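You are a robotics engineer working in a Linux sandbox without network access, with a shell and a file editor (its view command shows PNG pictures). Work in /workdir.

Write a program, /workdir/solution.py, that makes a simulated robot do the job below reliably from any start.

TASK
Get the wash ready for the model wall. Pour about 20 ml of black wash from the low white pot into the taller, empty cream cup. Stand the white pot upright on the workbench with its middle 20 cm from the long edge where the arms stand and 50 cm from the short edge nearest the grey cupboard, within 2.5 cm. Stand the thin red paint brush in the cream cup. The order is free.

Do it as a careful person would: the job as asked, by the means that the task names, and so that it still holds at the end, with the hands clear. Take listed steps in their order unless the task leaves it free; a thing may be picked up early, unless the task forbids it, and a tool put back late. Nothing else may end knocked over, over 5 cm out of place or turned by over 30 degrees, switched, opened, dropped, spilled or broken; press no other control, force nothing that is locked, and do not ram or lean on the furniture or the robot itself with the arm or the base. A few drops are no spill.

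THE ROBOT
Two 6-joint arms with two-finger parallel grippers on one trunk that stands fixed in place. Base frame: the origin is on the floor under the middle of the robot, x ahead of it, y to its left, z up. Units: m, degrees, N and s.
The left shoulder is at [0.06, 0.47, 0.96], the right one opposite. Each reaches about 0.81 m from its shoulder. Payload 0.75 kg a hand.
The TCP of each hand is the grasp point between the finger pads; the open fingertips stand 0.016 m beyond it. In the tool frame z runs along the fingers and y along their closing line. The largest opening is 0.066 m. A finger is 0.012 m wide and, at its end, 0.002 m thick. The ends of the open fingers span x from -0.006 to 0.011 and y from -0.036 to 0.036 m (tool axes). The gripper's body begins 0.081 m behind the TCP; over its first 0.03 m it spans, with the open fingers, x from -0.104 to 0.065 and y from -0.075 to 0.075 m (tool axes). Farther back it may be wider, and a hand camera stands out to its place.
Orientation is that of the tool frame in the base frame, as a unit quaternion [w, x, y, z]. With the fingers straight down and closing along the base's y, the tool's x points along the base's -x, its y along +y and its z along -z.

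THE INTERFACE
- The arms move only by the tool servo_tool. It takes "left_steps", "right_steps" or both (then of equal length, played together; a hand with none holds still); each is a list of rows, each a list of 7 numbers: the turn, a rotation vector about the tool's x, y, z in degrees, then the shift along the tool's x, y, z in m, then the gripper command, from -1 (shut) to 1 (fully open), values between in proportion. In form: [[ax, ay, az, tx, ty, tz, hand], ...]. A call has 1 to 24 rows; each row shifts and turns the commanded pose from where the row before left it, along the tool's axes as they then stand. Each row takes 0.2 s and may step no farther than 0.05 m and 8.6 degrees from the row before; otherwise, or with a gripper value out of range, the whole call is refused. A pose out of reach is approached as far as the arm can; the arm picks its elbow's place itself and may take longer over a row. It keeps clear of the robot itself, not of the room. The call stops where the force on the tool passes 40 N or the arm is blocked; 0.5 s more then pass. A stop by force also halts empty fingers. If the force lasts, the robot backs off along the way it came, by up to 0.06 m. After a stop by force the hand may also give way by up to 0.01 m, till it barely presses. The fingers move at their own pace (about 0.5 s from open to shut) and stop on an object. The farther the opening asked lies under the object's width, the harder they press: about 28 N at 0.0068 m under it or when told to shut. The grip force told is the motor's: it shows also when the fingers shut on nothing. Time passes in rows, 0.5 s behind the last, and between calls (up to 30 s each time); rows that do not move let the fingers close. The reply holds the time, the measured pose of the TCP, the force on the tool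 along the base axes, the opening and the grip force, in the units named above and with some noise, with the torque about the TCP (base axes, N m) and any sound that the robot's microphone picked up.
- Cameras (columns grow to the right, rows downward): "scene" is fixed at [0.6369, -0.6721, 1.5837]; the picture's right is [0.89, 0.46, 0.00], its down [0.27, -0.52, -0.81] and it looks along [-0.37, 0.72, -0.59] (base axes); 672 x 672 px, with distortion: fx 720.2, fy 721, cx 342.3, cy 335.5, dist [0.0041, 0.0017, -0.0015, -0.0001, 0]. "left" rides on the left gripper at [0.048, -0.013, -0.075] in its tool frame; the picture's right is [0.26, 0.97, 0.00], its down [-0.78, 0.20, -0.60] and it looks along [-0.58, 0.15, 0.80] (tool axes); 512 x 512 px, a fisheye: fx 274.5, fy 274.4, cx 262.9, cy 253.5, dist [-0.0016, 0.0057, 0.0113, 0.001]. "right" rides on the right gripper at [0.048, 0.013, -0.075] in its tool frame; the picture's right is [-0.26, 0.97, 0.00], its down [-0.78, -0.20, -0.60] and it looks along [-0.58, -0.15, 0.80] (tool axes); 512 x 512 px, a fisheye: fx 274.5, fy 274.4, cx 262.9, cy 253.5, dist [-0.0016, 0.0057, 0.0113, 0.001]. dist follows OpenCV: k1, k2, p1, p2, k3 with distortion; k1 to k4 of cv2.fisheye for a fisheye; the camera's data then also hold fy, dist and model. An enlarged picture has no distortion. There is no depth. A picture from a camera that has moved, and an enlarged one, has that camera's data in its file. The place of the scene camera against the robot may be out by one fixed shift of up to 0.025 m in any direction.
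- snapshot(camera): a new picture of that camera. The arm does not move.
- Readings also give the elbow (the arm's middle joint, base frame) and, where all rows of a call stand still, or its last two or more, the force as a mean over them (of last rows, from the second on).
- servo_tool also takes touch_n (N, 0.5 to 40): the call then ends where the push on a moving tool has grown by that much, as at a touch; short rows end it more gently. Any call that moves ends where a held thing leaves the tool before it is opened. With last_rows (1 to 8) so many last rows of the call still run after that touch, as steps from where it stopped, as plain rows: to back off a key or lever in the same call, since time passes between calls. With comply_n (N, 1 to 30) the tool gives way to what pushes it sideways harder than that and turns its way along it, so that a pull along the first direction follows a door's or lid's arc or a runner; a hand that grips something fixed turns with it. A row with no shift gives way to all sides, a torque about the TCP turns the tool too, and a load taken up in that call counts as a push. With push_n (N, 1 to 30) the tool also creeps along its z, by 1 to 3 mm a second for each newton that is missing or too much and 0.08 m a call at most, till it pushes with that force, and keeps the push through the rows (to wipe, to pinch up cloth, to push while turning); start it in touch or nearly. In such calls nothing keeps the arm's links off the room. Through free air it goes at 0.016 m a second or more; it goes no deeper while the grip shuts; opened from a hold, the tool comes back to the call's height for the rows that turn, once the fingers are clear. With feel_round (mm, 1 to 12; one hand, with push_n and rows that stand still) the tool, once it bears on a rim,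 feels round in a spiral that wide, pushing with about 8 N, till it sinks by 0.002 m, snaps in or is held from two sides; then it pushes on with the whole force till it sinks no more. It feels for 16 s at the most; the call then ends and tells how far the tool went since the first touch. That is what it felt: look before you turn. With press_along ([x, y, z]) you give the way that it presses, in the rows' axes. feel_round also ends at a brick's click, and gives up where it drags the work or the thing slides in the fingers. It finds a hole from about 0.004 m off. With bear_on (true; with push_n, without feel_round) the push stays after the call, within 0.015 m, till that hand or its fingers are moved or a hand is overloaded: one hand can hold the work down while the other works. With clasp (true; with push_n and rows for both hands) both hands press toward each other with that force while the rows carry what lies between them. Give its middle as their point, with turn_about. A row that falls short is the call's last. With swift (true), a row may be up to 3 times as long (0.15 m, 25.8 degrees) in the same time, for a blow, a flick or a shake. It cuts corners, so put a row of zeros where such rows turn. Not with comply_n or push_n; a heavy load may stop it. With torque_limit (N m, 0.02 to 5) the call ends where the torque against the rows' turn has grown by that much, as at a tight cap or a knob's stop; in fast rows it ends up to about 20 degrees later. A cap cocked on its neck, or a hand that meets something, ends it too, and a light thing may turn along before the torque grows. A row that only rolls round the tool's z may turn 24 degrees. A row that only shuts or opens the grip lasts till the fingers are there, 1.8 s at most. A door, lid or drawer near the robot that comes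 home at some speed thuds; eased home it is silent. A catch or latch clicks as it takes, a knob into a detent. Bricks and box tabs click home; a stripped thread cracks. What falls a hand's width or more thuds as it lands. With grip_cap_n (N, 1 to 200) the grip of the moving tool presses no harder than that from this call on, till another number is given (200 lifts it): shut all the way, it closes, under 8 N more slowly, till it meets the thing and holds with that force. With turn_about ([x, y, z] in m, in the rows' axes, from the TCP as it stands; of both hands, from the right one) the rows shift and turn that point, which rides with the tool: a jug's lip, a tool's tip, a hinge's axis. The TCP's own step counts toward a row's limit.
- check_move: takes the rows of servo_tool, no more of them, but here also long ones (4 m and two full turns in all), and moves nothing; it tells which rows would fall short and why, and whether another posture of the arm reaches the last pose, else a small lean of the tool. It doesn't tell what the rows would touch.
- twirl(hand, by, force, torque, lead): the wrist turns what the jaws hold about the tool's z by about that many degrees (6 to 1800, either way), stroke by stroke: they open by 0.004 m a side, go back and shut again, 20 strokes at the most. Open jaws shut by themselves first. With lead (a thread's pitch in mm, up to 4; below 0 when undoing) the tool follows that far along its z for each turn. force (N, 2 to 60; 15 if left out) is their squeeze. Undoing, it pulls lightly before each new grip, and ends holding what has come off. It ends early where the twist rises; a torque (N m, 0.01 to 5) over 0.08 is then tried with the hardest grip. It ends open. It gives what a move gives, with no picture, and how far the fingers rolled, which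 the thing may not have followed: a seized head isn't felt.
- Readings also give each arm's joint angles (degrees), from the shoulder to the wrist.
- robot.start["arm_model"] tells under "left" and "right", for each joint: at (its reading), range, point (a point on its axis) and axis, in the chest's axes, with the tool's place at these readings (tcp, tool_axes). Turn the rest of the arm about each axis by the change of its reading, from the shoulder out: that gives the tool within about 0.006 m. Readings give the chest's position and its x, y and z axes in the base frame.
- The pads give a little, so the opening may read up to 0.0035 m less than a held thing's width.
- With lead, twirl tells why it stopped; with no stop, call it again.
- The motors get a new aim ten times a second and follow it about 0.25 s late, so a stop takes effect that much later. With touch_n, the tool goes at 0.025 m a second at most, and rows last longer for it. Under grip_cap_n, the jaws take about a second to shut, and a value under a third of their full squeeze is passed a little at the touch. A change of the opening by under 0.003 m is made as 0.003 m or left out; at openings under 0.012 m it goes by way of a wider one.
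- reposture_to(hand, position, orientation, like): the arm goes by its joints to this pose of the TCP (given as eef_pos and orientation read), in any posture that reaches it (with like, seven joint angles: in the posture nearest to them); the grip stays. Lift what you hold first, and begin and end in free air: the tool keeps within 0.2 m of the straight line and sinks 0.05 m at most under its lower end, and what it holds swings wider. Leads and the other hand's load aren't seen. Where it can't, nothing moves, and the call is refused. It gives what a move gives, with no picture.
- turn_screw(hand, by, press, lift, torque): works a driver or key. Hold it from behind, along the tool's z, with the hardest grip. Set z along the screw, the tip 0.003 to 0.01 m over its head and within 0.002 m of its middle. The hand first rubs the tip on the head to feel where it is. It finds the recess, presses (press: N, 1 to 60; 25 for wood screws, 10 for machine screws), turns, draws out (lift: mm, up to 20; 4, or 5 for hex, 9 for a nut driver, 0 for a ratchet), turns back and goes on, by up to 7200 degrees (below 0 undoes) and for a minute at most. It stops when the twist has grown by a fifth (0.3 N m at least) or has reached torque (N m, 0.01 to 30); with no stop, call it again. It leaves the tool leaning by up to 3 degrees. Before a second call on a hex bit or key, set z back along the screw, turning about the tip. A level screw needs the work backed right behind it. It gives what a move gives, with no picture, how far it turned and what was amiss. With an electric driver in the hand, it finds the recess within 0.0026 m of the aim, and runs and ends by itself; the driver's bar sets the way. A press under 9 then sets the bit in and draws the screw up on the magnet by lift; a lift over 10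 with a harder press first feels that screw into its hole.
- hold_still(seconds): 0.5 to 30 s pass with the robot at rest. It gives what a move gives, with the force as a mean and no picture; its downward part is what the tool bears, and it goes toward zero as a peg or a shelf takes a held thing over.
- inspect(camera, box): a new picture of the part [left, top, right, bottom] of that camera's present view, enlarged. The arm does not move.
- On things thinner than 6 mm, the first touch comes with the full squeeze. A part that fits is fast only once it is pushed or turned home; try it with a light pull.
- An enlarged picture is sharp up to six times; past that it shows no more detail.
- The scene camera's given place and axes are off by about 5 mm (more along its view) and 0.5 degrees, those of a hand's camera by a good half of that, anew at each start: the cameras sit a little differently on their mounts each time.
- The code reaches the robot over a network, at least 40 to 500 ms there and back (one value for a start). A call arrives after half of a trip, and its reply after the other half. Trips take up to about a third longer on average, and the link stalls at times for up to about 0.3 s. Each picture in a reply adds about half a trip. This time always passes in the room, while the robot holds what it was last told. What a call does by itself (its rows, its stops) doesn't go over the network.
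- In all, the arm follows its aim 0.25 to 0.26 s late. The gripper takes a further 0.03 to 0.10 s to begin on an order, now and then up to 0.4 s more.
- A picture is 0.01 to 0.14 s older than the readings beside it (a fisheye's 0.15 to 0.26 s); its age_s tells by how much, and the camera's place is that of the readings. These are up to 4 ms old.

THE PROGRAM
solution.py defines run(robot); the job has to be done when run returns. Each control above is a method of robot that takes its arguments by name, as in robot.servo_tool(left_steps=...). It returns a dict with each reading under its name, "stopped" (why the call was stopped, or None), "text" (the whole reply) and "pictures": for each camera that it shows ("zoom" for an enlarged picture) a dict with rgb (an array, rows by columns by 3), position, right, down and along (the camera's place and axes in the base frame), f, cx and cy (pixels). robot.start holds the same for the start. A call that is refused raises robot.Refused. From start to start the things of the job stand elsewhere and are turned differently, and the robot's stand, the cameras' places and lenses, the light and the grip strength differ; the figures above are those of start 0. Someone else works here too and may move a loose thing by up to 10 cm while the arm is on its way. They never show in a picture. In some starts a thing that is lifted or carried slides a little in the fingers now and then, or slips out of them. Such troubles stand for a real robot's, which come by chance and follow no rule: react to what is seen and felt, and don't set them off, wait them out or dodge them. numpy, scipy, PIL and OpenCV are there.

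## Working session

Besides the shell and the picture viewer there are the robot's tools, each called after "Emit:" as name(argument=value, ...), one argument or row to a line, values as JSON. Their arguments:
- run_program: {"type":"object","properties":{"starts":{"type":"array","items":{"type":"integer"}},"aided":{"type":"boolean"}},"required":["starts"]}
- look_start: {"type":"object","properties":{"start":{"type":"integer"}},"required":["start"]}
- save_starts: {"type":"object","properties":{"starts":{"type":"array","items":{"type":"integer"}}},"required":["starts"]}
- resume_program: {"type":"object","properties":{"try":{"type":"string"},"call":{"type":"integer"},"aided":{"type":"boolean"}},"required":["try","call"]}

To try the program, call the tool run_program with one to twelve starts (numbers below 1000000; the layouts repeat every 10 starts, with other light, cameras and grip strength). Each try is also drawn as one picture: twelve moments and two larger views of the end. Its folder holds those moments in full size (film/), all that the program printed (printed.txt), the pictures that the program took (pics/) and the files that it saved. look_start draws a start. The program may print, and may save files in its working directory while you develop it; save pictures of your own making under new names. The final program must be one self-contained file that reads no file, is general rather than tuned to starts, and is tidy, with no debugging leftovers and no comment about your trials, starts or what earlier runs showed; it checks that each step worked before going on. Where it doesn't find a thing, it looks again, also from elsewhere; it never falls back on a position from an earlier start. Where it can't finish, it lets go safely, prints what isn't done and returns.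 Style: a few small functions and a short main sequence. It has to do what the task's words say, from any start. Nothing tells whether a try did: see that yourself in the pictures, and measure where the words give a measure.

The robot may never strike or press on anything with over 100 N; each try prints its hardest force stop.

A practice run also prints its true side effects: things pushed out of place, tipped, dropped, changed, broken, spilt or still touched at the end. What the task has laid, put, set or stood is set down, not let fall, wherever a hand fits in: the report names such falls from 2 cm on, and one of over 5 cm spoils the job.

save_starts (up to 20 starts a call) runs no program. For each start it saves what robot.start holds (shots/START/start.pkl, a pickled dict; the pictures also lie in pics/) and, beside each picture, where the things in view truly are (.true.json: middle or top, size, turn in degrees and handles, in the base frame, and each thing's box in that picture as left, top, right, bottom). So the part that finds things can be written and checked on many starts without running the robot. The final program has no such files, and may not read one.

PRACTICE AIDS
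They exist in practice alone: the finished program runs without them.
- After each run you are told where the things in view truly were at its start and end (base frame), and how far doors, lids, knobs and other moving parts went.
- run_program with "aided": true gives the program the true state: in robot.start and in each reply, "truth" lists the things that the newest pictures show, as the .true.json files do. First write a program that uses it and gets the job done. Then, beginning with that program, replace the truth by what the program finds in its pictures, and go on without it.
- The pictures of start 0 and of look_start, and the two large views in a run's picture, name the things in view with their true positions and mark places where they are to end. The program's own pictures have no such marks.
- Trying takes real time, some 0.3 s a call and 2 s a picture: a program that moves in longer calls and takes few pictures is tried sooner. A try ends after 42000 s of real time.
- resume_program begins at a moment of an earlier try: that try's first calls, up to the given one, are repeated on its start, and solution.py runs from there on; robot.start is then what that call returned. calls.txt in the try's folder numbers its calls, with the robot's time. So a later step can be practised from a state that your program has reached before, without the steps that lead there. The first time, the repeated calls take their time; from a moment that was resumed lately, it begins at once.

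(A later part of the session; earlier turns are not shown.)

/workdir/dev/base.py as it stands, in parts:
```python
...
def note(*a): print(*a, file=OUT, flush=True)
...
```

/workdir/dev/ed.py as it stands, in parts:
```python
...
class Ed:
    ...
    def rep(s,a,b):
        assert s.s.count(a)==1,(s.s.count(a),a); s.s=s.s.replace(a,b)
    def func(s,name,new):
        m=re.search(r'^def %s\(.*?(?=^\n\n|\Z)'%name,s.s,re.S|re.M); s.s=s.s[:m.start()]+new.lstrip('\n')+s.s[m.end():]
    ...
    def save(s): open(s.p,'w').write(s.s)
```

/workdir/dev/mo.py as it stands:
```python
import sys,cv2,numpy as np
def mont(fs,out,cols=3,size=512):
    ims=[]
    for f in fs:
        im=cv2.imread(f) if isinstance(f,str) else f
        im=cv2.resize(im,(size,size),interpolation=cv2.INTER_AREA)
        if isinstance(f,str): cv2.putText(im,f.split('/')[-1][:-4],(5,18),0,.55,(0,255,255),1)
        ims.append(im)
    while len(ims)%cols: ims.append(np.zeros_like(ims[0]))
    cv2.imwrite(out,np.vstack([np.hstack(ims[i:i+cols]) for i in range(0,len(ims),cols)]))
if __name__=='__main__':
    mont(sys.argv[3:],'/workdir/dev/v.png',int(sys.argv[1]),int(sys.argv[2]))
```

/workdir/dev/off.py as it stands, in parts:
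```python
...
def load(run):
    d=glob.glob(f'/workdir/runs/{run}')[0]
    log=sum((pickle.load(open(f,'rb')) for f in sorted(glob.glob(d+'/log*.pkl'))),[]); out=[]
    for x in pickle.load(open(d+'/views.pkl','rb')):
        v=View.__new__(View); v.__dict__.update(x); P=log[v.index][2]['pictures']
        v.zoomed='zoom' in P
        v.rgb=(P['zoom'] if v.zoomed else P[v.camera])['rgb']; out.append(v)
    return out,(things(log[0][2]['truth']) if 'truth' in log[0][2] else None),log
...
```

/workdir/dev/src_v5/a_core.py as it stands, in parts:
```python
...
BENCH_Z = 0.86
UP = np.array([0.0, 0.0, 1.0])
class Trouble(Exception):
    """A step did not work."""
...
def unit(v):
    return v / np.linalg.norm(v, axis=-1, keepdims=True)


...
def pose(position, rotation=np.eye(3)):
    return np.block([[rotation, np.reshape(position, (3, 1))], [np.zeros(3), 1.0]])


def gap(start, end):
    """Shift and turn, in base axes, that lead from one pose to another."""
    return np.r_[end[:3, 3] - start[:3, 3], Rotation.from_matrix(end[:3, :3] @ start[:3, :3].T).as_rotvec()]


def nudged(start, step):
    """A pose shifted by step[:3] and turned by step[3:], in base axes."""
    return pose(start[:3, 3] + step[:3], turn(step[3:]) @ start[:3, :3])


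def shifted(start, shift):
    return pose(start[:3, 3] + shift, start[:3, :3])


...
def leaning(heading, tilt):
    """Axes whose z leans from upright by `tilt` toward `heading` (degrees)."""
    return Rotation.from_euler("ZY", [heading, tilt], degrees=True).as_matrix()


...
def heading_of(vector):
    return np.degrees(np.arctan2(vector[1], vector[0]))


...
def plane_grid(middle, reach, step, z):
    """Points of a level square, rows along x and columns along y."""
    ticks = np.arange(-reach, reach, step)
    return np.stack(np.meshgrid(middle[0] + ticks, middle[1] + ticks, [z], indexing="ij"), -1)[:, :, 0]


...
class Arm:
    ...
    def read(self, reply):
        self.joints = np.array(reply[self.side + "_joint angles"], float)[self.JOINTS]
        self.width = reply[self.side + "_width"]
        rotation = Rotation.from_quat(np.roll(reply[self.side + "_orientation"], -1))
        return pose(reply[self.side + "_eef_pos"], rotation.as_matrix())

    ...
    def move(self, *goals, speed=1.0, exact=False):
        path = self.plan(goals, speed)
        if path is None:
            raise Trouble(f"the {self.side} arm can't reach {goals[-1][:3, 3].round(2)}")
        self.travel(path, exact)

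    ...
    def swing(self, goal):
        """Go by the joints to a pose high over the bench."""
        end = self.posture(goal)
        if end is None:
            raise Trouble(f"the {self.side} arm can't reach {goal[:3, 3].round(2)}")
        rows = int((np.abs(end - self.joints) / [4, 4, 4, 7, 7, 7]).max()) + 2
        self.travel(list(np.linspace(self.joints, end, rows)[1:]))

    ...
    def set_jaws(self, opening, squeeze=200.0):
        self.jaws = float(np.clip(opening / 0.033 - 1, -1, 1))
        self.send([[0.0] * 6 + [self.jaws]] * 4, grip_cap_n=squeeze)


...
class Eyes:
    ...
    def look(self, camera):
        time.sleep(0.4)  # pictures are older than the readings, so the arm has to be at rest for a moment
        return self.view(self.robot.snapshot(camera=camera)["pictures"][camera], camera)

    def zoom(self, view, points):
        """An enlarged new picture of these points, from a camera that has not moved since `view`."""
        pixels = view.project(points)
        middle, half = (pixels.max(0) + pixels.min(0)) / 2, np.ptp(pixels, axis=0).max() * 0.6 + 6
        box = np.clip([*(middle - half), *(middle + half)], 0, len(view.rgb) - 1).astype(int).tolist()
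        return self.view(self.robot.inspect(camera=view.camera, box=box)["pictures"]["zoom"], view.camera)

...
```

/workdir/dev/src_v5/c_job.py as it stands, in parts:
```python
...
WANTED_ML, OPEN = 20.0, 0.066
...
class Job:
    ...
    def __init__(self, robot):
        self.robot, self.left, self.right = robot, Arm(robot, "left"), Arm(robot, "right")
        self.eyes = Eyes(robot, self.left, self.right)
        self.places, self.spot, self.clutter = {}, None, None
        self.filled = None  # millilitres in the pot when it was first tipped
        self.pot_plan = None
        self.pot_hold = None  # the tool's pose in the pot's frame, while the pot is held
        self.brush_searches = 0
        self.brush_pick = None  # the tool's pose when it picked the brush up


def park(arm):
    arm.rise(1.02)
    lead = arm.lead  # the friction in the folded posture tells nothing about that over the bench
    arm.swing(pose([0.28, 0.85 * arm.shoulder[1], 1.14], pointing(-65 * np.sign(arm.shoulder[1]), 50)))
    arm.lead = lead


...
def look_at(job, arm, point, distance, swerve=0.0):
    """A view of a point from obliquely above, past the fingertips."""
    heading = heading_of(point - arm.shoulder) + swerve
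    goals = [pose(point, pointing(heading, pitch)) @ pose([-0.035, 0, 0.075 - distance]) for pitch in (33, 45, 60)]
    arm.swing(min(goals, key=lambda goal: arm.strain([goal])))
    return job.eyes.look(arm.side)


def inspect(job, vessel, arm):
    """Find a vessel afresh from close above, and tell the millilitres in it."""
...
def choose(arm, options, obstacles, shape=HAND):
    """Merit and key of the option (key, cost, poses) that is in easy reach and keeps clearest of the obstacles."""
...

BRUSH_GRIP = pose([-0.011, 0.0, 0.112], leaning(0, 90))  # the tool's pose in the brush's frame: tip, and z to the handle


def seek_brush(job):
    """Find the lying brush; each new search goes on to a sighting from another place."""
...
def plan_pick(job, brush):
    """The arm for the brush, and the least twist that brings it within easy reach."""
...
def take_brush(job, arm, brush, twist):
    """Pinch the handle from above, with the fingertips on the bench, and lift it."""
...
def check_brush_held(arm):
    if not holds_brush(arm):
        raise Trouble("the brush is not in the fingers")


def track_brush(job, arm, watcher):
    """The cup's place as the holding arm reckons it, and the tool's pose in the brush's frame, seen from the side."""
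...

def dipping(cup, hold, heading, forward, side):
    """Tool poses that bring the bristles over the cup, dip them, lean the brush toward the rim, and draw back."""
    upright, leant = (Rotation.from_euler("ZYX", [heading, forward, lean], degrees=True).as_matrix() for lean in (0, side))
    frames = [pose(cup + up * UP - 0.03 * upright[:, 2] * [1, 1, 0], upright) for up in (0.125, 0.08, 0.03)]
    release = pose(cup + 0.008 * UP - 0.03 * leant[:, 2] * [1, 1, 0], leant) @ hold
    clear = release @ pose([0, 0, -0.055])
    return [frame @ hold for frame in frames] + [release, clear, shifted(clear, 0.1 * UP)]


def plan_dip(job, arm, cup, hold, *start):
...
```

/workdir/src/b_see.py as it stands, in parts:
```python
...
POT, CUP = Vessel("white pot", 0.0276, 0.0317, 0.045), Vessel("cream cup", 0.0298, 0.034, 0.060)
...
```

```bash
cd /workdir; cat src/b_see.py; cat dev/trace.py; cat dev/build.sh
```

```text
# ---------------------------------------------------------------- the bench

def blur(image, sigma, along_rows=0):
    return cv2.GaussianBlur(image, (0, 0), sigma, sigmaY=along_rows)


def shades(view, points):
    return np.log(view.colours(points) + 12)


def bench_edge(views, axis, low, high):
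    """Normal and offset of the straight line across a base axis that lies at the same place in most views."""
    grid, ridges = plane_grid((0.55, 0.55), 0.45, 0.0015, BENCH_Z), []
    for view in views:
        smooth = blur(shades(view, grid), *np.roll([4.0, 0.8], axis))
        across, along = np.roll(np.linalg.norm(np.gradient(smooth, axis=(0, 1)), axis=-1), axis, 0)
        crest = (across > np.roll(across, 1, axis)) & (across > np.roll(across, -1, axis))
        ridges.append(grid[crest & (across > 0.025 + 4 * along) & view.sees(grid)])
    offsets, normals = np.arange(low, high, 0.0015), [toward(90 * axis + yaw) for yaw in np.arange(-6, 6.1, 0.25)]
    votes = np.array([[np.histogram(ridge @ normal, offsets)[0] for ridge in ridges] for normal in normals], float)
    votes = np.sqrt(gaussian_filter1d(votes, 1.0)).sum(1)
    votes -= gaussian_filter1d(votes, 8.0)
    best, place = np.unravel_index(votes.argmax(), votes.shape)
    return normals[best][:2], offsets[place:place + 2].mean()


def find_spot(views):
    """The place for the pot: 20 cm from the edge at the arms, 50 cm from the edge at the cupboard on their left."""
    (ahead, front), (leftward, end) = bench_edge(views, 0, 0.15, 0.5), bench_edge(views, 1, 0.4, 0.95)
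    if abs(ahead @ leftward) > 0.04:
        raise Trouble("the bench's edges were not found")
    return np.r_[np.linalg.solve([ahead, leftward], [front + 0.20, end - 0.50]), BENCH_Z]


def find_clutter(views):
    """Points that fill what stands on the bench, up to the height at which the views agree on its texture."""
    floor, heights, agreement = plane_grid((0.56, 0.16), 0.32, 0.002, BENCH_Z), np.arange(0, 0.125, 0.005), []
    for height in heights:
        textures = []
        for view in views:
            shade = shades(view, floor + height * UP).mean(-1)
            shade = blur(shade, 0.7) - blur(shade, 2.5)
            textures.append(shade / np.sqrt(blur(shade ** 2, 2.5) + 1e-4) * view.sees(floor + height * UP))
        agreement.append(blur(np.sum(textures, 0) ** 2 - np.sum(np.square(textures), 0), 2.5))
    sure = np.max(agreement, 0) > np.maximum(agreement[0], 0) + 12
    tops = heights[cv2.medianBlur((np.argmax(agreement, 0) * sure).astype(np.uint8), 7)]
    return np.vstack([floor[tops >= height][::2] + height * UP for height in heights[4:]])


# ---------------------------------------------------------------- pot and cup

CLEAR_EDGE = 4.0  # change of colour in 0.2 mm from which an edge counts in full


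def edge_planes(view, points, reach, lighter):
    """Normals of the planes through the camera that graze the edges near some points' outline, and their clearness.

    With `lighter`, edges count for more where the inside of the outline is the lighter side."""
    rays = points - view.position
    middle = rays.mean(0)
    axes = np.linalg.svd([middle])[2][1:]
    flat = rays @ axes.T * (middle @ middle / (rays @ middle))[:, None]
    hull = cv2.convexHull(flat.astype(np.float32))[:, 0]
    length = np.cumsum(np.linalg.norm(hull - np.roll(hull, 1, 0), axis=1))
    spots = np.transpose([np.interp(np.arange(90) / 90, length / length[-1], side, period=1) for side in hull.T])
    along = unit(np.roll(spots, -1, 0) - np.roll(spots, 1, 0))
    offsets = np.arange(-reach, reach, 0.0002)
    probes = middle + (spots[:, None] + offsets[:, None] * (along[:, None, ::-1] * [1, -1])) @ axes
    change = np.gradient(blur(view.colours(view.position + probes), 1.5, 0.7), axis=1)
    strength = np.linalg.norm(change, axis=-1) - lighter * change.mean(-1)
    found = np.arange(90), (strength * (1 - 0.5 * (offsets / reach) ** 2)).argmax(1)
    normals, seen = unit(np.cross(probes[found], along @ axes)), view.sees(view.position + probes[found])
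    return (normals * -np.sign(normals @ middle)[:, None])[seen], np.minimum(strength[found] / CLEAR_EDGE, 1.0)[seen]


class Vessel:
    """A thin-walled pot that widens upward; its frame sits in the middle of its underside."""

    WALL, FLOOR = 0.002, 0.002

    def __init__(self, name, foot, rim, height):
        self.name, self.foot, self.rim, self.height = name, foot, rim, height
        self.shape = np.vstack([self.ring(0.001), self.ring(height)])
        self.mouth = self.ring(height, self.WALL / 2)

    def radius(self, height):
        return self.foot + (self.rim - self.foot) * height / self.height

    def ring(self, height, inset=0.0):
        angles = np.radians(np.arange(0, 360, 5))
        return (self.radius(height) - inset) * np.c_[np.cos(angles), np.sin(angles), 0 * angles] + height * UP

    def fit(self, views, frame, doubt=(0.01, 0.01, 0.001, 0, 0, 0), reaches=(0.004, 0.003, 0.003)):
        """The frame, within `doubt` of the given one, whose outline fits the views, and the share that fits."""
        outlines = [self.shape, self.mouth] if any(doubt[3:]) else [self.shape]  # the mouth tells the tilt
        step = np.zeros(6)
        for reach in reaches:
            guess = nudged(frame, step * doubt)
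            planes = [(view.position, shape, *edge_planes(view, placed(guess, shape), reach, shape is self.shape))
                      for view, shape in product(views, outlines)]

            def misses(move):
                moved = nudged(frame, move * doubt)
                return np.concatenate([((placed(moved, shape) - eye) @ normals.T).max(0) / 0.001
                                       for eye, shape, normals, _ in planes])

            step = least_squares(lambda move: np.r_[np.arcsinh(3 * misses(move)) / 3, move], step).x
        clearness = np.concatenate([plane[-1] for plane in planes])
        return nudged(frame, step * doubt), clearness @ (np.abs(misses(step)) < 0.7) / (90 * len(planes))

    def rim_scores(self, view, grid):
        """How well the edges round each point of a grid at the rim's height follow the rim's circle."""
        down, right = np.gradient(blur(shades(view, grid).mean(-1), 1.0))
        doubled = (down + 1j * right) ** 2 / (down ** 2 + right ** 2 + 0.0004) * view.sees(grid)
        spokes = np.arange(-40, 41)[:, None] + 1j * np.arange(-40, 41)
        band = np.exp(-(np.abs(spokes) - 1000 * self.rim + 0.5) ** 2 / 2)
        return fftconvolve(doubled, band / band.sum() * np.exp(-2j * np.angle(spokes)), "same").real

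    def find(self, views, middle, reach):
        """The vessel's frame, standing within reach of `middle`, and the share of its outline that is seen there."""
        grid = plane_grid(middle, reach + 0.04, 0.001, BENCH_Z + self.height)
        scores = sum(self.rim_scores(view, grid) for view in views)
        peaks = scores == cv2.dilate(scores, np.ones((25, 25)))
        likely = [np.r_[middle[:2], grid[0, 0, 2]], *grid[peaks][np.argsort(-scores[peaks])[:4]]]
        return max((self.fit(views, pose(rim - self.height * UP)) for rim in likely), key=lambda fit: fit[1])

    def find_held(self, view, expected):
        """Like `find`, for a vessel that may have slid or swung between the fingers."""
        fits = []
        for down, tilt, ahead in product((0, 0.007, -0.007, 0.014, -0.014), (0, 10, -10, 22, -22), (0, 0.008, -0.008)):
            guess = expected @ pose([ahead, 0, self.height - down], leaning(0, tilt)) @ pose(-self.height * UP)
            fits.append(self.fit([view], guess, (0.004, 0.004, 0.004, 0.1, 0.1, 0), (0.004, 0.003, 0.002, 0.002)))
            if fits[-1][1] > 0.87:
                break
        return max(fits, key=lambda fit: fit[1])

    def content(self, view, frame):
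        """Millilitres in the standing vessel, from the height at which its far wall turns dark."""
        heights = np.arange(-0.002, 0.036, 0.0001)
        wall = np.array([self.ring(height, self.WALL) for height in heights])
        rays = placed(np.linalg.inv(frame), view.position) - wall[0]
        way_out = wall[0] + rays * (self.height - heights[0]) / rays[:, 2:]
        far = np.sort(np.argsort(np.linalg.norm(way_out[:, :2], axis=1))[:22])
        light = blur(shades(view, placed(frame, wall[:, far])).mean(-1), 0.01, 3.0)
        if np.median(light[-80:]) - np.median(light[:40]) < 0.5:
            return 0.0
        # Drops cling above the level and glints lie below it: the edge is the one with the darkest wall under it.
        under = np.cumsum(light, 0) / np.arange(1, len(light) + 1)[:, None]
        edge = np.gradient(np.maximum(light, under + 0.05), axis=0) * np.exp(5 * (under.min(0) - under))
        return self.volume(np.percentile(heights[40 + edge[40:].argmax(0)], [25, 50, 75]).mean())

    def volume(self, level, tilt=0.0):
        """Millilitres under a surface that meets the lower side of the tilted wall at `level`."""
        heights = np.linspace(self.FLOOR, level, 200)
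        radii = self.radius(heights) - self.WALL
        dry = np.clip((radii[-1] - (level - heights) / np.tan(np.radians(tilt + 1e-6))) / radii, -1, 1)
        return 1e6 * (level - self.FLOOR) * np.mean(radii ** 2 * (np.arccos(dry) - dry * np.sqrt(1 - dry ** 2)))

    def tilt_for(self, kept):
        """The tilt at which the vessel just keeps so many millilitres."""
        return brentq(lambda tilt: self.volume(self.height, tilt) - max(kept, 0.5), 0.0, 89.0)


POT, CUP = Vessel("white pot", 0.0276, 0.0317, 0.045), Vessel("cream cup", 0.0298, 0.034, 0.060)


# ---------------------------------------------------------------- the brush

Brush = namedtuple("Brush", "tip along handle")  # the bristles' tip, the way from there up the handle, the handle's length
BRUSH_HEAD, BRUSH_HANDLE, BRUSH_Z = 0.056, 0.1235, BENCH_Z + 0.007


def is_red(view, points):
    red, green, blue = np.moveaxis(shades(view, points), -1, 0)
    return (red - np.maximum(green, blue) - 0.7 * np.abs(green - blue) > 0.4) & view.sees(points)


def find_brush(view, grid, handle_side=np.zeros(3)):
    """The brush whose thin red handle lies in the plane of a millimetre grid; None if none is seen."""
    red = cv2.morphologyEx(is_red(view, grid).astype(np.uint8), cv2.MORPH_CLOSE, np.ones((5, 5)))
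    _, labels, stats, _ = cv2.connectedComponentsWithStats(red)
    for label in np.argsort(-stats[:, 4])[1:8]:
        points = grid[labels == label]
        for _ in range(3):  # take in the pieces that a finger or a highlight cuts off
            middle = points.mean(0)
            along = np.linalg.eigh((points - middle).T @ (points - middle))[1][:, 2]
            offsets = grid[red > 0] - middle
            in_line = (np.linalg.norm(np.cross(offsets, along), axis=1) < 0.006) & (np.abs(offsets @ along) < 0.078)
            points = grid[red > 0][in_line | (labels[red > 0] == label)]
        places, breadth = (points - middle) @ along, np.linalg.norm(np.cross(points - middle, along), axis=1)
        if len(points) < 450 or not 0.1 < np.ptp(places) < 0.15 or np.percentile(breadth, 95) > 0.007:
            continue
        ends = middle + np.percentile(places, [0.5, 99.5])[:, None] * along
        beyond = shades(view, ends[:, None] + np.outer([-1, 1], np.linspace(0.035, 0.05, 8))[..., None] * along)
        # The handle is thicker toward the bristles, and these are dark.
        taper = np.mean(places ** 3) / places.std() ** 3
        flipped = int(5 * taper + beyond[1].mean() - beyond[0].mean() + 10 * along @ handle_side < 0)
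        along = -along if flipped else along
        return Brush(ends[flipped] - BRUSH_HEAD * along, along, np.linalg.norm(ends[1] - ends[0]))
    return None


def brush_stands(views, cup):
    """Whether all the views show the red handle rising from the cup's floor over its rim."""
    ways = np.array([leaning(*angles)[:, 2] for angles in product(range(0, 360, 2), range(20, 52, 2))])
    rests = cup + CUP.height * UP + (CUP.rim - 0.007) * unit(ways * [1, 1, 0])
    lines = rests[:, None] + np.linspace(0.0, 0.08, 40)[:, None] * ways[:, None]
    return np.min([is_red(view, lines).mean(1) for view in views], 0).max() > 0.6


# ---- development harness (not part of the solution)
import pickle, time as _time, traceback
_OUT = open("notes.txt", "w")
def note(*a):
    with np.printoptions(suppress=True, precision=4, linewidth=200):
        print(*a, file=_OUT, flush=True)
class _Rec:
    def __init__(s, robot):
        s.r, s.start, s.Refused, s.log, s.clock = robot, robot.start, robot.Refused, [("start", {}, robot.start)], 0
    def __getattr__(s, name):
        def call(**kw):
            r = getattr(s.r, name)(**kw); s.log.append((name, kw, r))
            s.clock = r.get("clock", s.clock)
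            if r.get("stopped"): note("STOP", len(s.log) - 1, r["stopped"])
            extra = [k for k in r if k not in s.start and "allow a turn" not in k and "mean force" not in k and "stopped in" not in k and name == "servo_tool"]
            if extra: note("EXTRA", len(s.log) - 1, {k: r[k] for k in extra})
            return r
        return call
_follow = Arm.follow
def _f(self, path, **o):
    ok = _follow(self, path, **o)
    m = gap(self.true_chain(path[-1])[0], self.tool)
    note(" mv", len(self.robot.log) - 1, self.side, self.robot.clock, self.tool[:3, 3].round(3), "err", (m[:3] * 1000).round(1), np.degrees(m[3:]).round(1), "q", self.joints.round(0), "dq", (self.joints - path[-1]).round(1), "w", self.width)
    return ok
Arm.follow = _f
_VIEWS = []
_view = Eyes.view
def _v(self, data, camera):
    v = _view(self, data, camera); v.index = len(self.robot.log) - 1
    v.tool = self.arms[camera].tool if camera in self.arms else None
    _VIEWS.append(v)
    return v
Eyes.view = _v
_run = run
def run(robot):
    rec = _Rec(robot)
    try:
        _run(rec)
    except Exception:
        note(traceback.format_exc()); raise
    finally:
        [pickle.dump(rec.log[i:i + 50], open("log%02d.pkl" % (i // 50), "wb")) for i in range(0, len(rec.log), 50)]
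        pickle.dump([{k: x for k, x in v.__dict__.items() if k not in ("rgb", "rates")} for v in _VIEWS], open("views.pkl", "wb"))
def _wrap(name, show):
    f = globals()[name]
    def g(*a, **k):
        t = _time.process_time(); note(">", name)
        try: r = f(*a, **k)
        except Trouble as e: note("TROUBLE", name, e); raise
        note("<", name, "%.1fs" % (_time.process_time() - t), show(r, *a)); return r
    g.__name__ = name; globals()[name] = g
def _pot(job):
    f = job.left.tool @ np.linalg.inv(job.pot_hold)
    return job.pot_hold[:3, 3] * 1000, Rotation.from_matrix(job.pot_hold[:3, :3] @ pointing(0).T).as_rotvec(degrees=True).round(1), "tilt", round(np.degrees(np.arccos(f[2, 2])), 1)
_SUM = []
_wrap("find_spot", lambda r, *a: r); _wrap("find_clutter", lambda r, *a: (np.save("clutter.npy", r), len(r)))
_wrap("survey", lambda r, job: (list(job.places.values()), job.eyes.errors))
_wrap("inspect", lambda r, job, v, a: (v.name, r, job.places[v], print(v.name[-3:], round(r, 1), end="; ")))
_wrap("plan_pot", lambda r, job, t: (np.array(r), np.array(t))); _wrap("choose", lambda r, *a: r)
_wrap("track_pot", lambda r, job: (*_pot(job), r)); _wrap("cup_stays", lambda r, *a: r)
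_wrap("find_brush", lambda r, *a: r); _wrap("track_brush", lambda r, *a: (r[0], gap(BRUSH_GRIP, r[1]))); _wrap("brush_stands", lambda r, *a: r)
_fit = Vessel.fit
def _ft(self, views, *a, **k):
    r = _fit(self, views, *a, **k)
    if r[1] > .6: note("   fit", self.name, views[0].index, r[0][:3, 3], round(r[1], 2))
    return r
Vessel.fit = _ft

_JOB = []
_ji = Job.__init__
Job.__init__ = lambda s, r: (_ji(s, r), _JOB.append(s))[0]
_mv = Arm.move
def _m(self, *g, **k):
    if k.get("speed") == 3.0 and _JOB:
        job = _JOB[0]; f = self.tool @ np.linalg.inv(job.pot_hold)
        z = job.eyes.zoom(job.eyes.look("left"), placed(f, POT.shape)); z.pot = f
        note("READY", z.index, _pot(job))
    return _mv(self, *g, **k)
Arm.move = _m
#!/bin/sh
cd /workdir; if [ "$1" = final ]; then cat src/*.py > solution.py; else cat src/*.py $1 dev/trace.py > solution.py; fi; python3 -m pyflakes solution.py 2>/dev/null; wc -l solution.py
```

```bash
cd /workdir; cat dev/ed.py; cat dev/exp1.py; cat dev/off.py; ls runs/032_start105 | head -20; grep -h "< choose" runs/030_start*/notes.txt | grep "30))" | awk 'NR%2==0' | head -14; du -sh runs; df -h /workdir | tail -1
```

```text
import re
class Ed:
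    def __init__(s,p): s.p='/workdir/src/'+p; s.s=open(s.p).read()
    def rep(s,a,b):
        assert s.s.count(a)==1,(s.s.count(a),a); s.s=s.s.replace(a,b)
    def func(s,name,new):
        m=re.search(r'^def %s\(.*?(?=^\n\n|\Z)'%name,s.s,re.S|re.M); s.s=s.s[:m.start()]+new.lstrip('\n')+s.s[m.end():]
    def meth(s,name,new):
        ms=list(re.finditer(r'^    def %s\(.*?(?=^\n    (?:def |@)|^\n\n|\Z)'%name,s.s,re.S|re.M)); assert len(ms)==1,name
        m=ms[0]; s.s=s.s[:m.start()]+new.lstrip('\n')+s.s[m.end()+(not new):]
    def save(s): open(s.p,'w').write(s.s)


# ---- experiment: stand the brush by friction, tip away from the wall (aided, for measuring)
EXP = dict(a=0.01)
def _T(job):
    T = job.robot.log[-1][2]["truth"]; T = {t["name"]: t for t in (T if isinstance(T, list) else T["things"])}
    return T.get("red paint brush"), T.get("mixing cup")
def _state(job):
    b, c = _T(job)
    if not b or not c: return "?"
    m = (np.array(b["centre"]) - c["centre"]) * 1000
    return "%d,%d,%d y%d t%d" % (*m.round(), b["yaw"], round(1000 * b["foot_top_z"][1] - 860))
def dipping(cup, hold, heading, psi):
    a = EXP["a"]; th = np.degrees(np.arctan2(0.025 - a, 0.055))
    forward, side = th * np.cos(np.radians(psi)), th * np.sin(np.radians(psi))
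    upright, leant = (Rotation.from_euler("ZYX", [heading, forward, lean], degrees=True).as_matrix() for lean in (0, side))
    frames = [pose(cup + up * UP - 0.03 * upright[:, 2] * [1, 1, 0], upright) for up in (0.125, 0.08, 0.03)]
    release = pose(cup + 0.005 * UP + a * unit(leant[:, 2] * [1, 1, 0]), leant) @ hold
    clear = release @ pose([0, 0, -0.055])
    return [frame @ hold for frame in frames] + [release, clear, shifted(clear, 0.1 * UP)]
def plan_dip(job, arm, cup, hold, *start):
    reach = heading_of(cup - arm.shoulder)
    options = [(way, 2e-4 * abs(way[0] - reach) + 5e-4 * abs(abs(way[1]) - EXP["psi"]), [*start, *dipping(cup, hold, *way)])
               for way in product(reach + np.arange(-40, 41, 5), range(-150, 181, 30))]
    bench = plane_grid(cup, 0.3, 0.008, BENCH_Z).reshape(-1, 3)
    way = choose(arm, options, np.vstack([bench, job.clutter, cup + CUP.shape, job.places[POT] + POT.shape]))[1]
    if way is None:
        raise Trouble("no way")
    return way
def dip_brush(job):
    rng = np.random.default_rng(int(job.robot.start["pictures"]["scene"]["rgb"].sum()))
    trials = list(zip(rng.permutation([0.0, 0.005, 0.010, 0.015]), rng.permutation([0, 0, 90, 60])))
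    EXP["a"], EXP["psi"] = trials[0]
    brush = seek_brush(job)
    arm, twist = plan_pick(job, brush)
    watcher = job.left if arm is job.right else job.right
    take_brush(job, arm, brush, twist)
    cup, hold = job.places[CUP], BRUSH_GRIP
    look_at(job, watcher, cup + 0.08 * UP, 0.27)
    arm.swing(dipping(cup, hold, *plan_dip(job, arm, cup, hold))[0])
    cup, hold = track_brush(job, arm, watcher)
    try:
      for n, (EXP["a"], EXP["psi"]) in enumerate(trials):
        way = plan_dip(job, arm, cup, hold, arm.tool)
        arm.move(*dipping(cup, hold, *way)[n > 0:2], speed=0.5, exact=True)
        cup, hold = track_brush(job, arm, watcher)
        dipped, release, clear, above = dipping(cup, hold, *way)[2:]
        arm.move(dipped, speed=0.3)
        for share in (0.4, 0.7, 1.0):
            arm.move(nudged(dipped, share * gap(dipped, release)), speed=0.25)
        job.eyes.look(watcher.side)
        b, c = _T(job); out = [_state(job)]
        offset = placed(arm.tool @ np.linalg.inv(hold), [0, 0, 0.09]) - b["centre"]
        want = 1000 * (placed(release @ np.linalg.inv(hold), [0, 0, 0.09]) - cup - 0.03 * UP)
        arm.set_jaws(0.014); out.append(_state(job))
        arm.set_jaws(0.05); out.append(_state(job))
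        arm.move(clear, speed=0.5)
        job.robot.hold_still(seconds=6); job.eyes.look(watcher.side); out.append(_state(job))
        note("EXP a%d h%d psi%d want %s: " % (EXP["a"] * 1000, *way, want.round()), " | ".join(out))
        if n == len(trials) - 1: break
        b, c = _T(job); th = np.degrees(np.arccos(min(1, (b["centre"][2] - 0.8632) / 0.09)))
        if b["centre"][2] > 0.94: th = np.degrees(np.arctan2(0.026 - EXP["a"], 0.056))
        axis = leaning(b["yaw"] + 180, th)[:, 2]
        z = toward(way[0]); z = unit(z - 0.6 * (z @ axis) * axis); y = unit(np.cross(axis, z))
        grip = pose(np.array(b["centre"]) + offset + 0.022 * axis - 0.008 * z, np.c_[np.cross(y, z), y, z])
        arm.move(grip @ pose([0, 0, -0.05]), speed=0.6); arm.move(grip, speed=0.4, exact=True)
        arm.set_jaws(0.0); check_brush_held(arm)
        hold = np.linalg.inv(pose(np.array(b["centre"]) + offset - 0.09 * axis, np.c_[np.cross(y, axis), y, axis])) @ arm.tool
        arm.move(shifted(arm.tool, 0.012 * UP + 0.01 * axis), pose(cup + 0.03 * UP, leaning(way[0], 5)) @ hold, pose(cup + 0.08 * UP, leaning(way[0], 5)) @ hold, speed=0.5)
    except (Trouble, TypeError) as e:
        note("EXP ended", e); arm.set_jaws(0.05)
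    park(arm)
def stand_brush(job):
    dip_brush(job)
import pickle,glob,os,sys,numpy as np,cv2
np.set_printoptions(suppress=True,precision=4,linewidth=200)
for _f in sorted(glob.glob('/workdir/src/*.py')): exec(compile(open(_f).read(),_f,'exec'))
sys.path.insert(0,'/workdir/dev')
from mo import mont
def things(T):
    return {t['name']:t for t in (T if isinstance(T,list) else T['things'])}
def load(run):
    d=glob.glob(f'/workdir/runs/{run}')[0]
    log=sum((pickle.load(open(f,'rb')) for f in sorted(glob.glob(d+'/log*.pkl'))),[]); out=[]
    for x in pickle.load(open(d+'/views.pkl','rb')):
        v=View.__new__(View); v.__dict__.update(x); P=log[v.index][2]['pictures']
        v.zoomed='zoom' in P
        v.rgb=(P['zoom'] if v.zoomed else P[v.camera])['rgb']; out.append(v)
    return out,(things(log[0][2]['truth']) if 'truth' in log[0][2] else None),log
class Fake:
    class Refused(Exception): pass
    def __init__(s,log): s.log=log; s.i=0; s.start=log[0][2]
    def __getattr__(s,n):
        def c(**k):
            s.i+=1; assert s.log[s.i][0]==n,(s.i,n,s.log[s.i][0]); return s.log[s.i][2]
        return c
def show(ims,cols=4,size=400): mont([np.ascontiguousarray(i[...,::-1]).astype(np.uint8) if i.ndim==3 else cv2.cvtColor(i,cv2.COLOR_GRAY2BGR) for i in ims],'/workdir/dev/v.png',cols,size)
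def over(v,ves,frame,extra=None,size=400,pad=.7):
    px=v.project(placed(frame,ves.shape)); m=(px.max(0)+px.min(0))/2; h=np.ptp(px,axis=0).max()*pad; k=size/2/h
    im=cv2.warpAffine(v.rgb,np.array([[k,0,(h-m[0])*k],[0,k,(h-m[1])*k]]),(size,size),flags=cv2.INTER_CUBIC)
    f=lambda p:((p-m+h)*k)
    for p in np.vstack([cv2.convexHull(f(px).astype(np.float32))[:,0],f(px[-72:])]): cv2.circle(im,tuple((p*4).astype(int).tolist()),4,(255,0,0),-1,16,2)
    if extra is not None:
        for p in f(v.project(extra)): cv2.circle(im,tuple((p*4).astype(int).tolist()),4,(0,255,0),-1,16,2)
    return im
calls.txt
clutter.npy
film
film.png
log00.pkl
log01.pkl
log02.pkl
log03.pkl
log04.pkl
notes.txt
pics
printed.txt
solution.py
views.pkl
< choose 1.5s (np.float64(0.018554514226596), (np.float64(52.64298525535669), 8, -30))
< choose 2.9s (np.float64(0.00965730193355889), (np.float64(55.97314672972547), 0, -30))
< choose 2.9s (np.float64(0.010248705663023204), (np.float64(76.81589448139145), 8, 30))
< choose 1.9s (np.float64(0.01327464846352482), (np.float64(44.67130695491027), 8, -30))
< choose 1.5s (np.float64(0.021516809670579062), (np.float64(76.81683050124674), 8, 30))
< choose 1.7s (np.float64(0.02153700583102773), (np.float64(77.835183249227), 8, 30))
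< choose 3.7s (np.float64(0.013999999999999999), (np.float64(47.664917733142225), -20, -30))
< choose 1.4s (np.float64(0.026), (np.float64(75.69254425431723), 8, 30))
< choose 1.7s (np.float64(0.021099178860586317), (np.float64(51.81756612410689), 8, -30))
< choose 3.4s (np.float64(-0.0056648905221437), (np.float64(73.8877437499211), 0, 30))
< choose 1.3s (np.float64(0.021765356930834923), (np.float64(49.40593931525595), 8, -30))
4.5G	runs
/dev/vda        252G  6.0G   76G   8% /
```

```bash
cd /workdir; cat > /tmp/e.py <<'EOF'
exec(open('/workdir/dev/ed.py').read()); e=Ed('c_job.py')
e.rep('''BRUSH_GRIP = pose([-0.011, 0.0, 0.112], leaning(0, 90))  # the tool's pose in the brush's frame: tip, and z to the handle
''','''BRUSH_GRIP = pose([-0.011, 0.0, 0.112], leaning(0, 90))  # the tool's pose in the brush's frame: tip, and z to the handle
Dip = namedtuple("Dip", "high low dipped release clear above")
''')
e.func('dipping','''
def dipping(cup, hold, heading, forward, side):
    """Tool poses that bring the bristles over the cup, dip them, lean the brush toward the rim, and draw back."""
    upright, leant = (Rotation.from_euler("ZYX", [heading, forward, lean], degrees=True).as_matrix() for lean in (0, side))
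    frames = [pose(cup + up * UP - 0.03 * upright[:, 2] * [1, 1, 0], upright) for up in (0.125, 0.08, 0.03)]
    release = pose(cup + 0.008 * UP - 0.03 * leant[:, 2] * [1, 1, 0], leant) @ hold
    clear = release @ pose([0, 0, -0.055])
    return Dip(*(frame @ hold for frame in frames), release, clear, shifted(clear, 0.1 * UP))
''')
e.func('plan_dip','''
def plan_dip(job, arm, cup, hold, *start):
    """Heading and leans with which the brush can be dipped into the cup, from the pose `start` if one is given."""
    reach = heading_of(cup - arm.shoulder)
    options = [(way, 2e-4 * abs(way[0] - reach) + 5e-4 * abs(way[1] - 6), [*start, *dipping(cup, hold, *way)])
               for way in product(reach + np.arange(-40, 41, 5), range(-20, 25, 4), (-30, 30))
               if all(lean_of(dipping(cup, hold, *way).release, hold) @ lean < 0.96 for lean in job.leaky_leans)]
    bench = plane_grid(cup, 0.3, 0.008, BENCH_Z).reshape(-1, 3)
    way = choose(arm, options, np.vstack([bench, job.clutter, cup + CUP.shape, job.places[POT] + POT.shape]))[1]
    if way is None:
        raise Trouble(f"the {arm.side} arm can't bring the brush to the cup")
    return way


def lean_of(tool, hold):
    """The level direction in which the held brush's handle leans."""
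    return unit((tool @ np.linalg.inv(hold))[:3, 2] * [1, 1, 0])


def seat_brush(job, arm, watcher):
    """From over the cup, dip the brush, lean it on the rim and open the fingers round it."""
    cup, hold = track_brush(job, arm, watcher)
    way = plan_dip(job, arm, cup, hold, arm.tool)
    arm.move(*dipping(cup, hold, *way)[:2], speed=0.3, exact=True)
    cup, hold = track_brush(job, arm, watcher)
    dip = dipping(cup, hold, *way)
    arm.move(dip.dipped, speed=0.3, exact=True)
    for share in (0.4, 0.7, 1.0):
        arm.move(nudged(dip.dipped, share * gap(dip.dipped, dip.release)), speed=0.25)
    arm.set_jaws(0.014)
    arm.set_jaws(OPEN)
    return dip, hold


def lift_brush(job, arm, dip, hold):
    """Take the brush again where it has come to rest, and raise its bristles over the cup."""
    lean = lean_of(dip.release, hold)
    job.leaky_leans.append(lean)
    resting = nudged(dip.release, np.r_[0.009 * lean - 0.017 * UP, 0.17 * np.cross(UP, lean)])
    deeper = pose([0, 0, 0.002 - hold[0, 3]])
    arm.move(resting @ deeper, speed=0.5)
    arm.set_jaws(0.0)
    check_brush_held(arm)
    arm.move(*(goal @ deeper for goal in (dip.release, dip.dipped, dip.low)), speed=0.4)
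''')
e.func('dip_brush','''
def dip_brush(job):
    """One hand stands the brush in the cup, bristles down, while the other watches."""
    brush = seek_brush(job)
    arm, twist = plan_pick(job, brush)
    watcher = job.left if arm is job.right else job.right
    park(watcher)
    take_brush(job, arm, brush, twist)
    inspect(job, CUP, watcher)
    cup, hold = job.places[CUP], BRUSH_GRIP
    look_at(job, watcher, cup + 0.08 * UP, 0.27)
    arm.swing(dipping(cup, hold, *plan_dip(job, arm, cup, hold)).high)
    for seats_left in range(SEATS - 1, -1, -1):
        dip, hold = seat_brush(job, arm, watcher)
        if not (wash_runs_out(job, watcher) and seats_left):
            break
        lift_brush(job, arm, dip, hold)
    arm.move(dip.clear, dip.above, speed=0.3)
    park(arm)
''')
e.rep('''        self.brush_pick = None  # the tool's pose when it picked the brush up
''','''        self.brush_pick = None  # the tool's pose when it picked the brush up
        self.leaky_leans = []  # directions in which the brush leant while wash ran out of the cup
''')
e.save()
EOF
python3 /tmp/e.py
cat > dev/exp2.py <<'EOF'


# ---- experiment: forced re-seats with watching (aided, for measuring)
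SEATS = 7
def _T(job):
    T = job.robot.log[-1][2]["truth"]; T = {t["name"]: t for t in (T if isinstance(T, list) else T["things"])}
    return T.get("red paint brush"), T.get("mixing cup")
def _state(job):
    b, c = _T(job)
    if not b or not c: return "?"
    m = (np.array(b["centre"]) - c["centre"]) * 1000
    return "%.1f,%.1f,%.1f y%.0f cup %.1f,%.1f y%s" % (*m, b["yaw"], c["centre"][0] * 1000, c["centre"][1] * 1000, c.get("yaw"))
def wash_runs_out(job, watcher):
    grid = plane_grid(job.places[CUP], 0.07, 0.01, BENCH_Z).reshape(-1, 3)
    ring = job.places[CUP] + CUP.ring(0.0, -0.035)
    views = [job.eyes.look(camera) for camera in ("scene", watcher.side)]
    first, idx = _state(job), []
    for wait in (0, 2, 4, 6):
        if wait: job.robot.hold_still(seconds=wait)
        idx.append([job.eyes.zoom(view, ring).index for view in views])
    note("EXP seat", len(job.leaky_leans), idx, "|", first, "|", _state(job), "|", job.places[CUP].tolist())
    return True
_plan_dip = plan_dip
def plan_dip(job, arm, cup, hold, *start):
    reach = heading_of(cup - arm.shoulder)
    bench = plane_grid(cup, 0.3, 0.008, BENCH_Z).reshape(-1, 3)
    def near(way):
        l = lean_of(dipping(cup, hold, *way).release, hold)
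        return sum(0.012 * np.exp(-(np.degrees(np.arccos(min(1, l @ lean))) / 15) ** 2) for lean in job.leaky_leans)
    options = [(way, 2e-4 * abs(way[0] - reach) + 5e-4 * abs(way[1] - 6) + near(way), [*start, *dipping(cup, hold, *way)])
               for way in product(reach + np.arange(-40, 41, 5), range(-20, 25, 4), (-30, 30))]
    way = choose(arm, options, np.vstack([bench, job.clutter, cup + CUP.shape, job.places[POT] + POT.shape]))[1]
    if way is None:
        raise Trouble("no way")
    return way
def stand_brush(job):
    try:
        dip_brush(job)
    except Trouble as e:
        note("EXP ended", e)
        if not job.leaky_leans: raise
def stand_pot(job):
    pass
EOF
dev/build.sh dev/exp2.py
```

```text
1207 solution.py
```

```bash
cd /workdir; cat > dev/t55.py <<'EOF'
exec(open('/workdir/dev/off.py').read())
cup=np.zeros(3)
for way in [(45,8,-30),(45,-20,30),(45,0,30)]:
    dip=dipping(cup,BRUSH_GRIP,*way); lean=lean_of(dip.release,BRUSH_GRIP)
    resting = nudged(dip.release, np.r_[0.009 * lean - 0.017 * UP, 0.17 * np.cross(UP, lean)])
    f=resting@np.linalg.inv(BRUSH_GRIP)
    print(lean, f[:3,3]@lean, f[2,3], np.degrees(np.arccos(f[2,2])))
v,T,log=load('032_start105'); print(T['mixing cup']); 
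EOF
python3 dev/t55.py; grep EXP runs/032_start105/notes.txt
```

```text
[-0.5217  0.8531  0.    ] -0.022145192940647082 0.0017203820505471423 40.69241319679376
[ 0.248  -0.9688  0.    ] -0.022203918146222454 0.004162801945094385 45.27163028002819
[ 0.7071 -0.7071  0.    ] -0.021602562709297248 0.0018724148502247406 39.74028251722398
{'name': 'mixing cup', 'centre': [0.352, 0.097, 0.89], 'size': [0.068, 0.066, 0.06], 'yaw': -19.0, 'tilt': 0, 'foot_top_z': [0.86, 0.92]}
EXP a15 h77 psi0 want [ 7. 30. 64.]:  11,29,64 y-103 t183 | 10,32,41 y-102 t140 | 10,32,41 y-102 t140 | 9,32,41 y-102 t140
EXP a10 h72 psi30 want [25. 22. 62.]:  28,22,62 y-136 t180 | 22,26,41 y-126 t140 | 22,26,41 y-126 t140 | 22,26,41 y-126 t140
EXP a5 h72 psi60 want [35.  7. 60.]:  36,7,60 y-169 t176 | 31,15,41 y-156 t141 | 31,15,41 y-156 t141 | 31,15,41 y-156 t141
EXP a0 h87 psi0 want [ 2. 37. 57.]:  4,37,58 y-94 t172 | 3,34,40 y-96 t140 | 3,34,40 y-96 t140 | 3,34,40 y-96 t140
```

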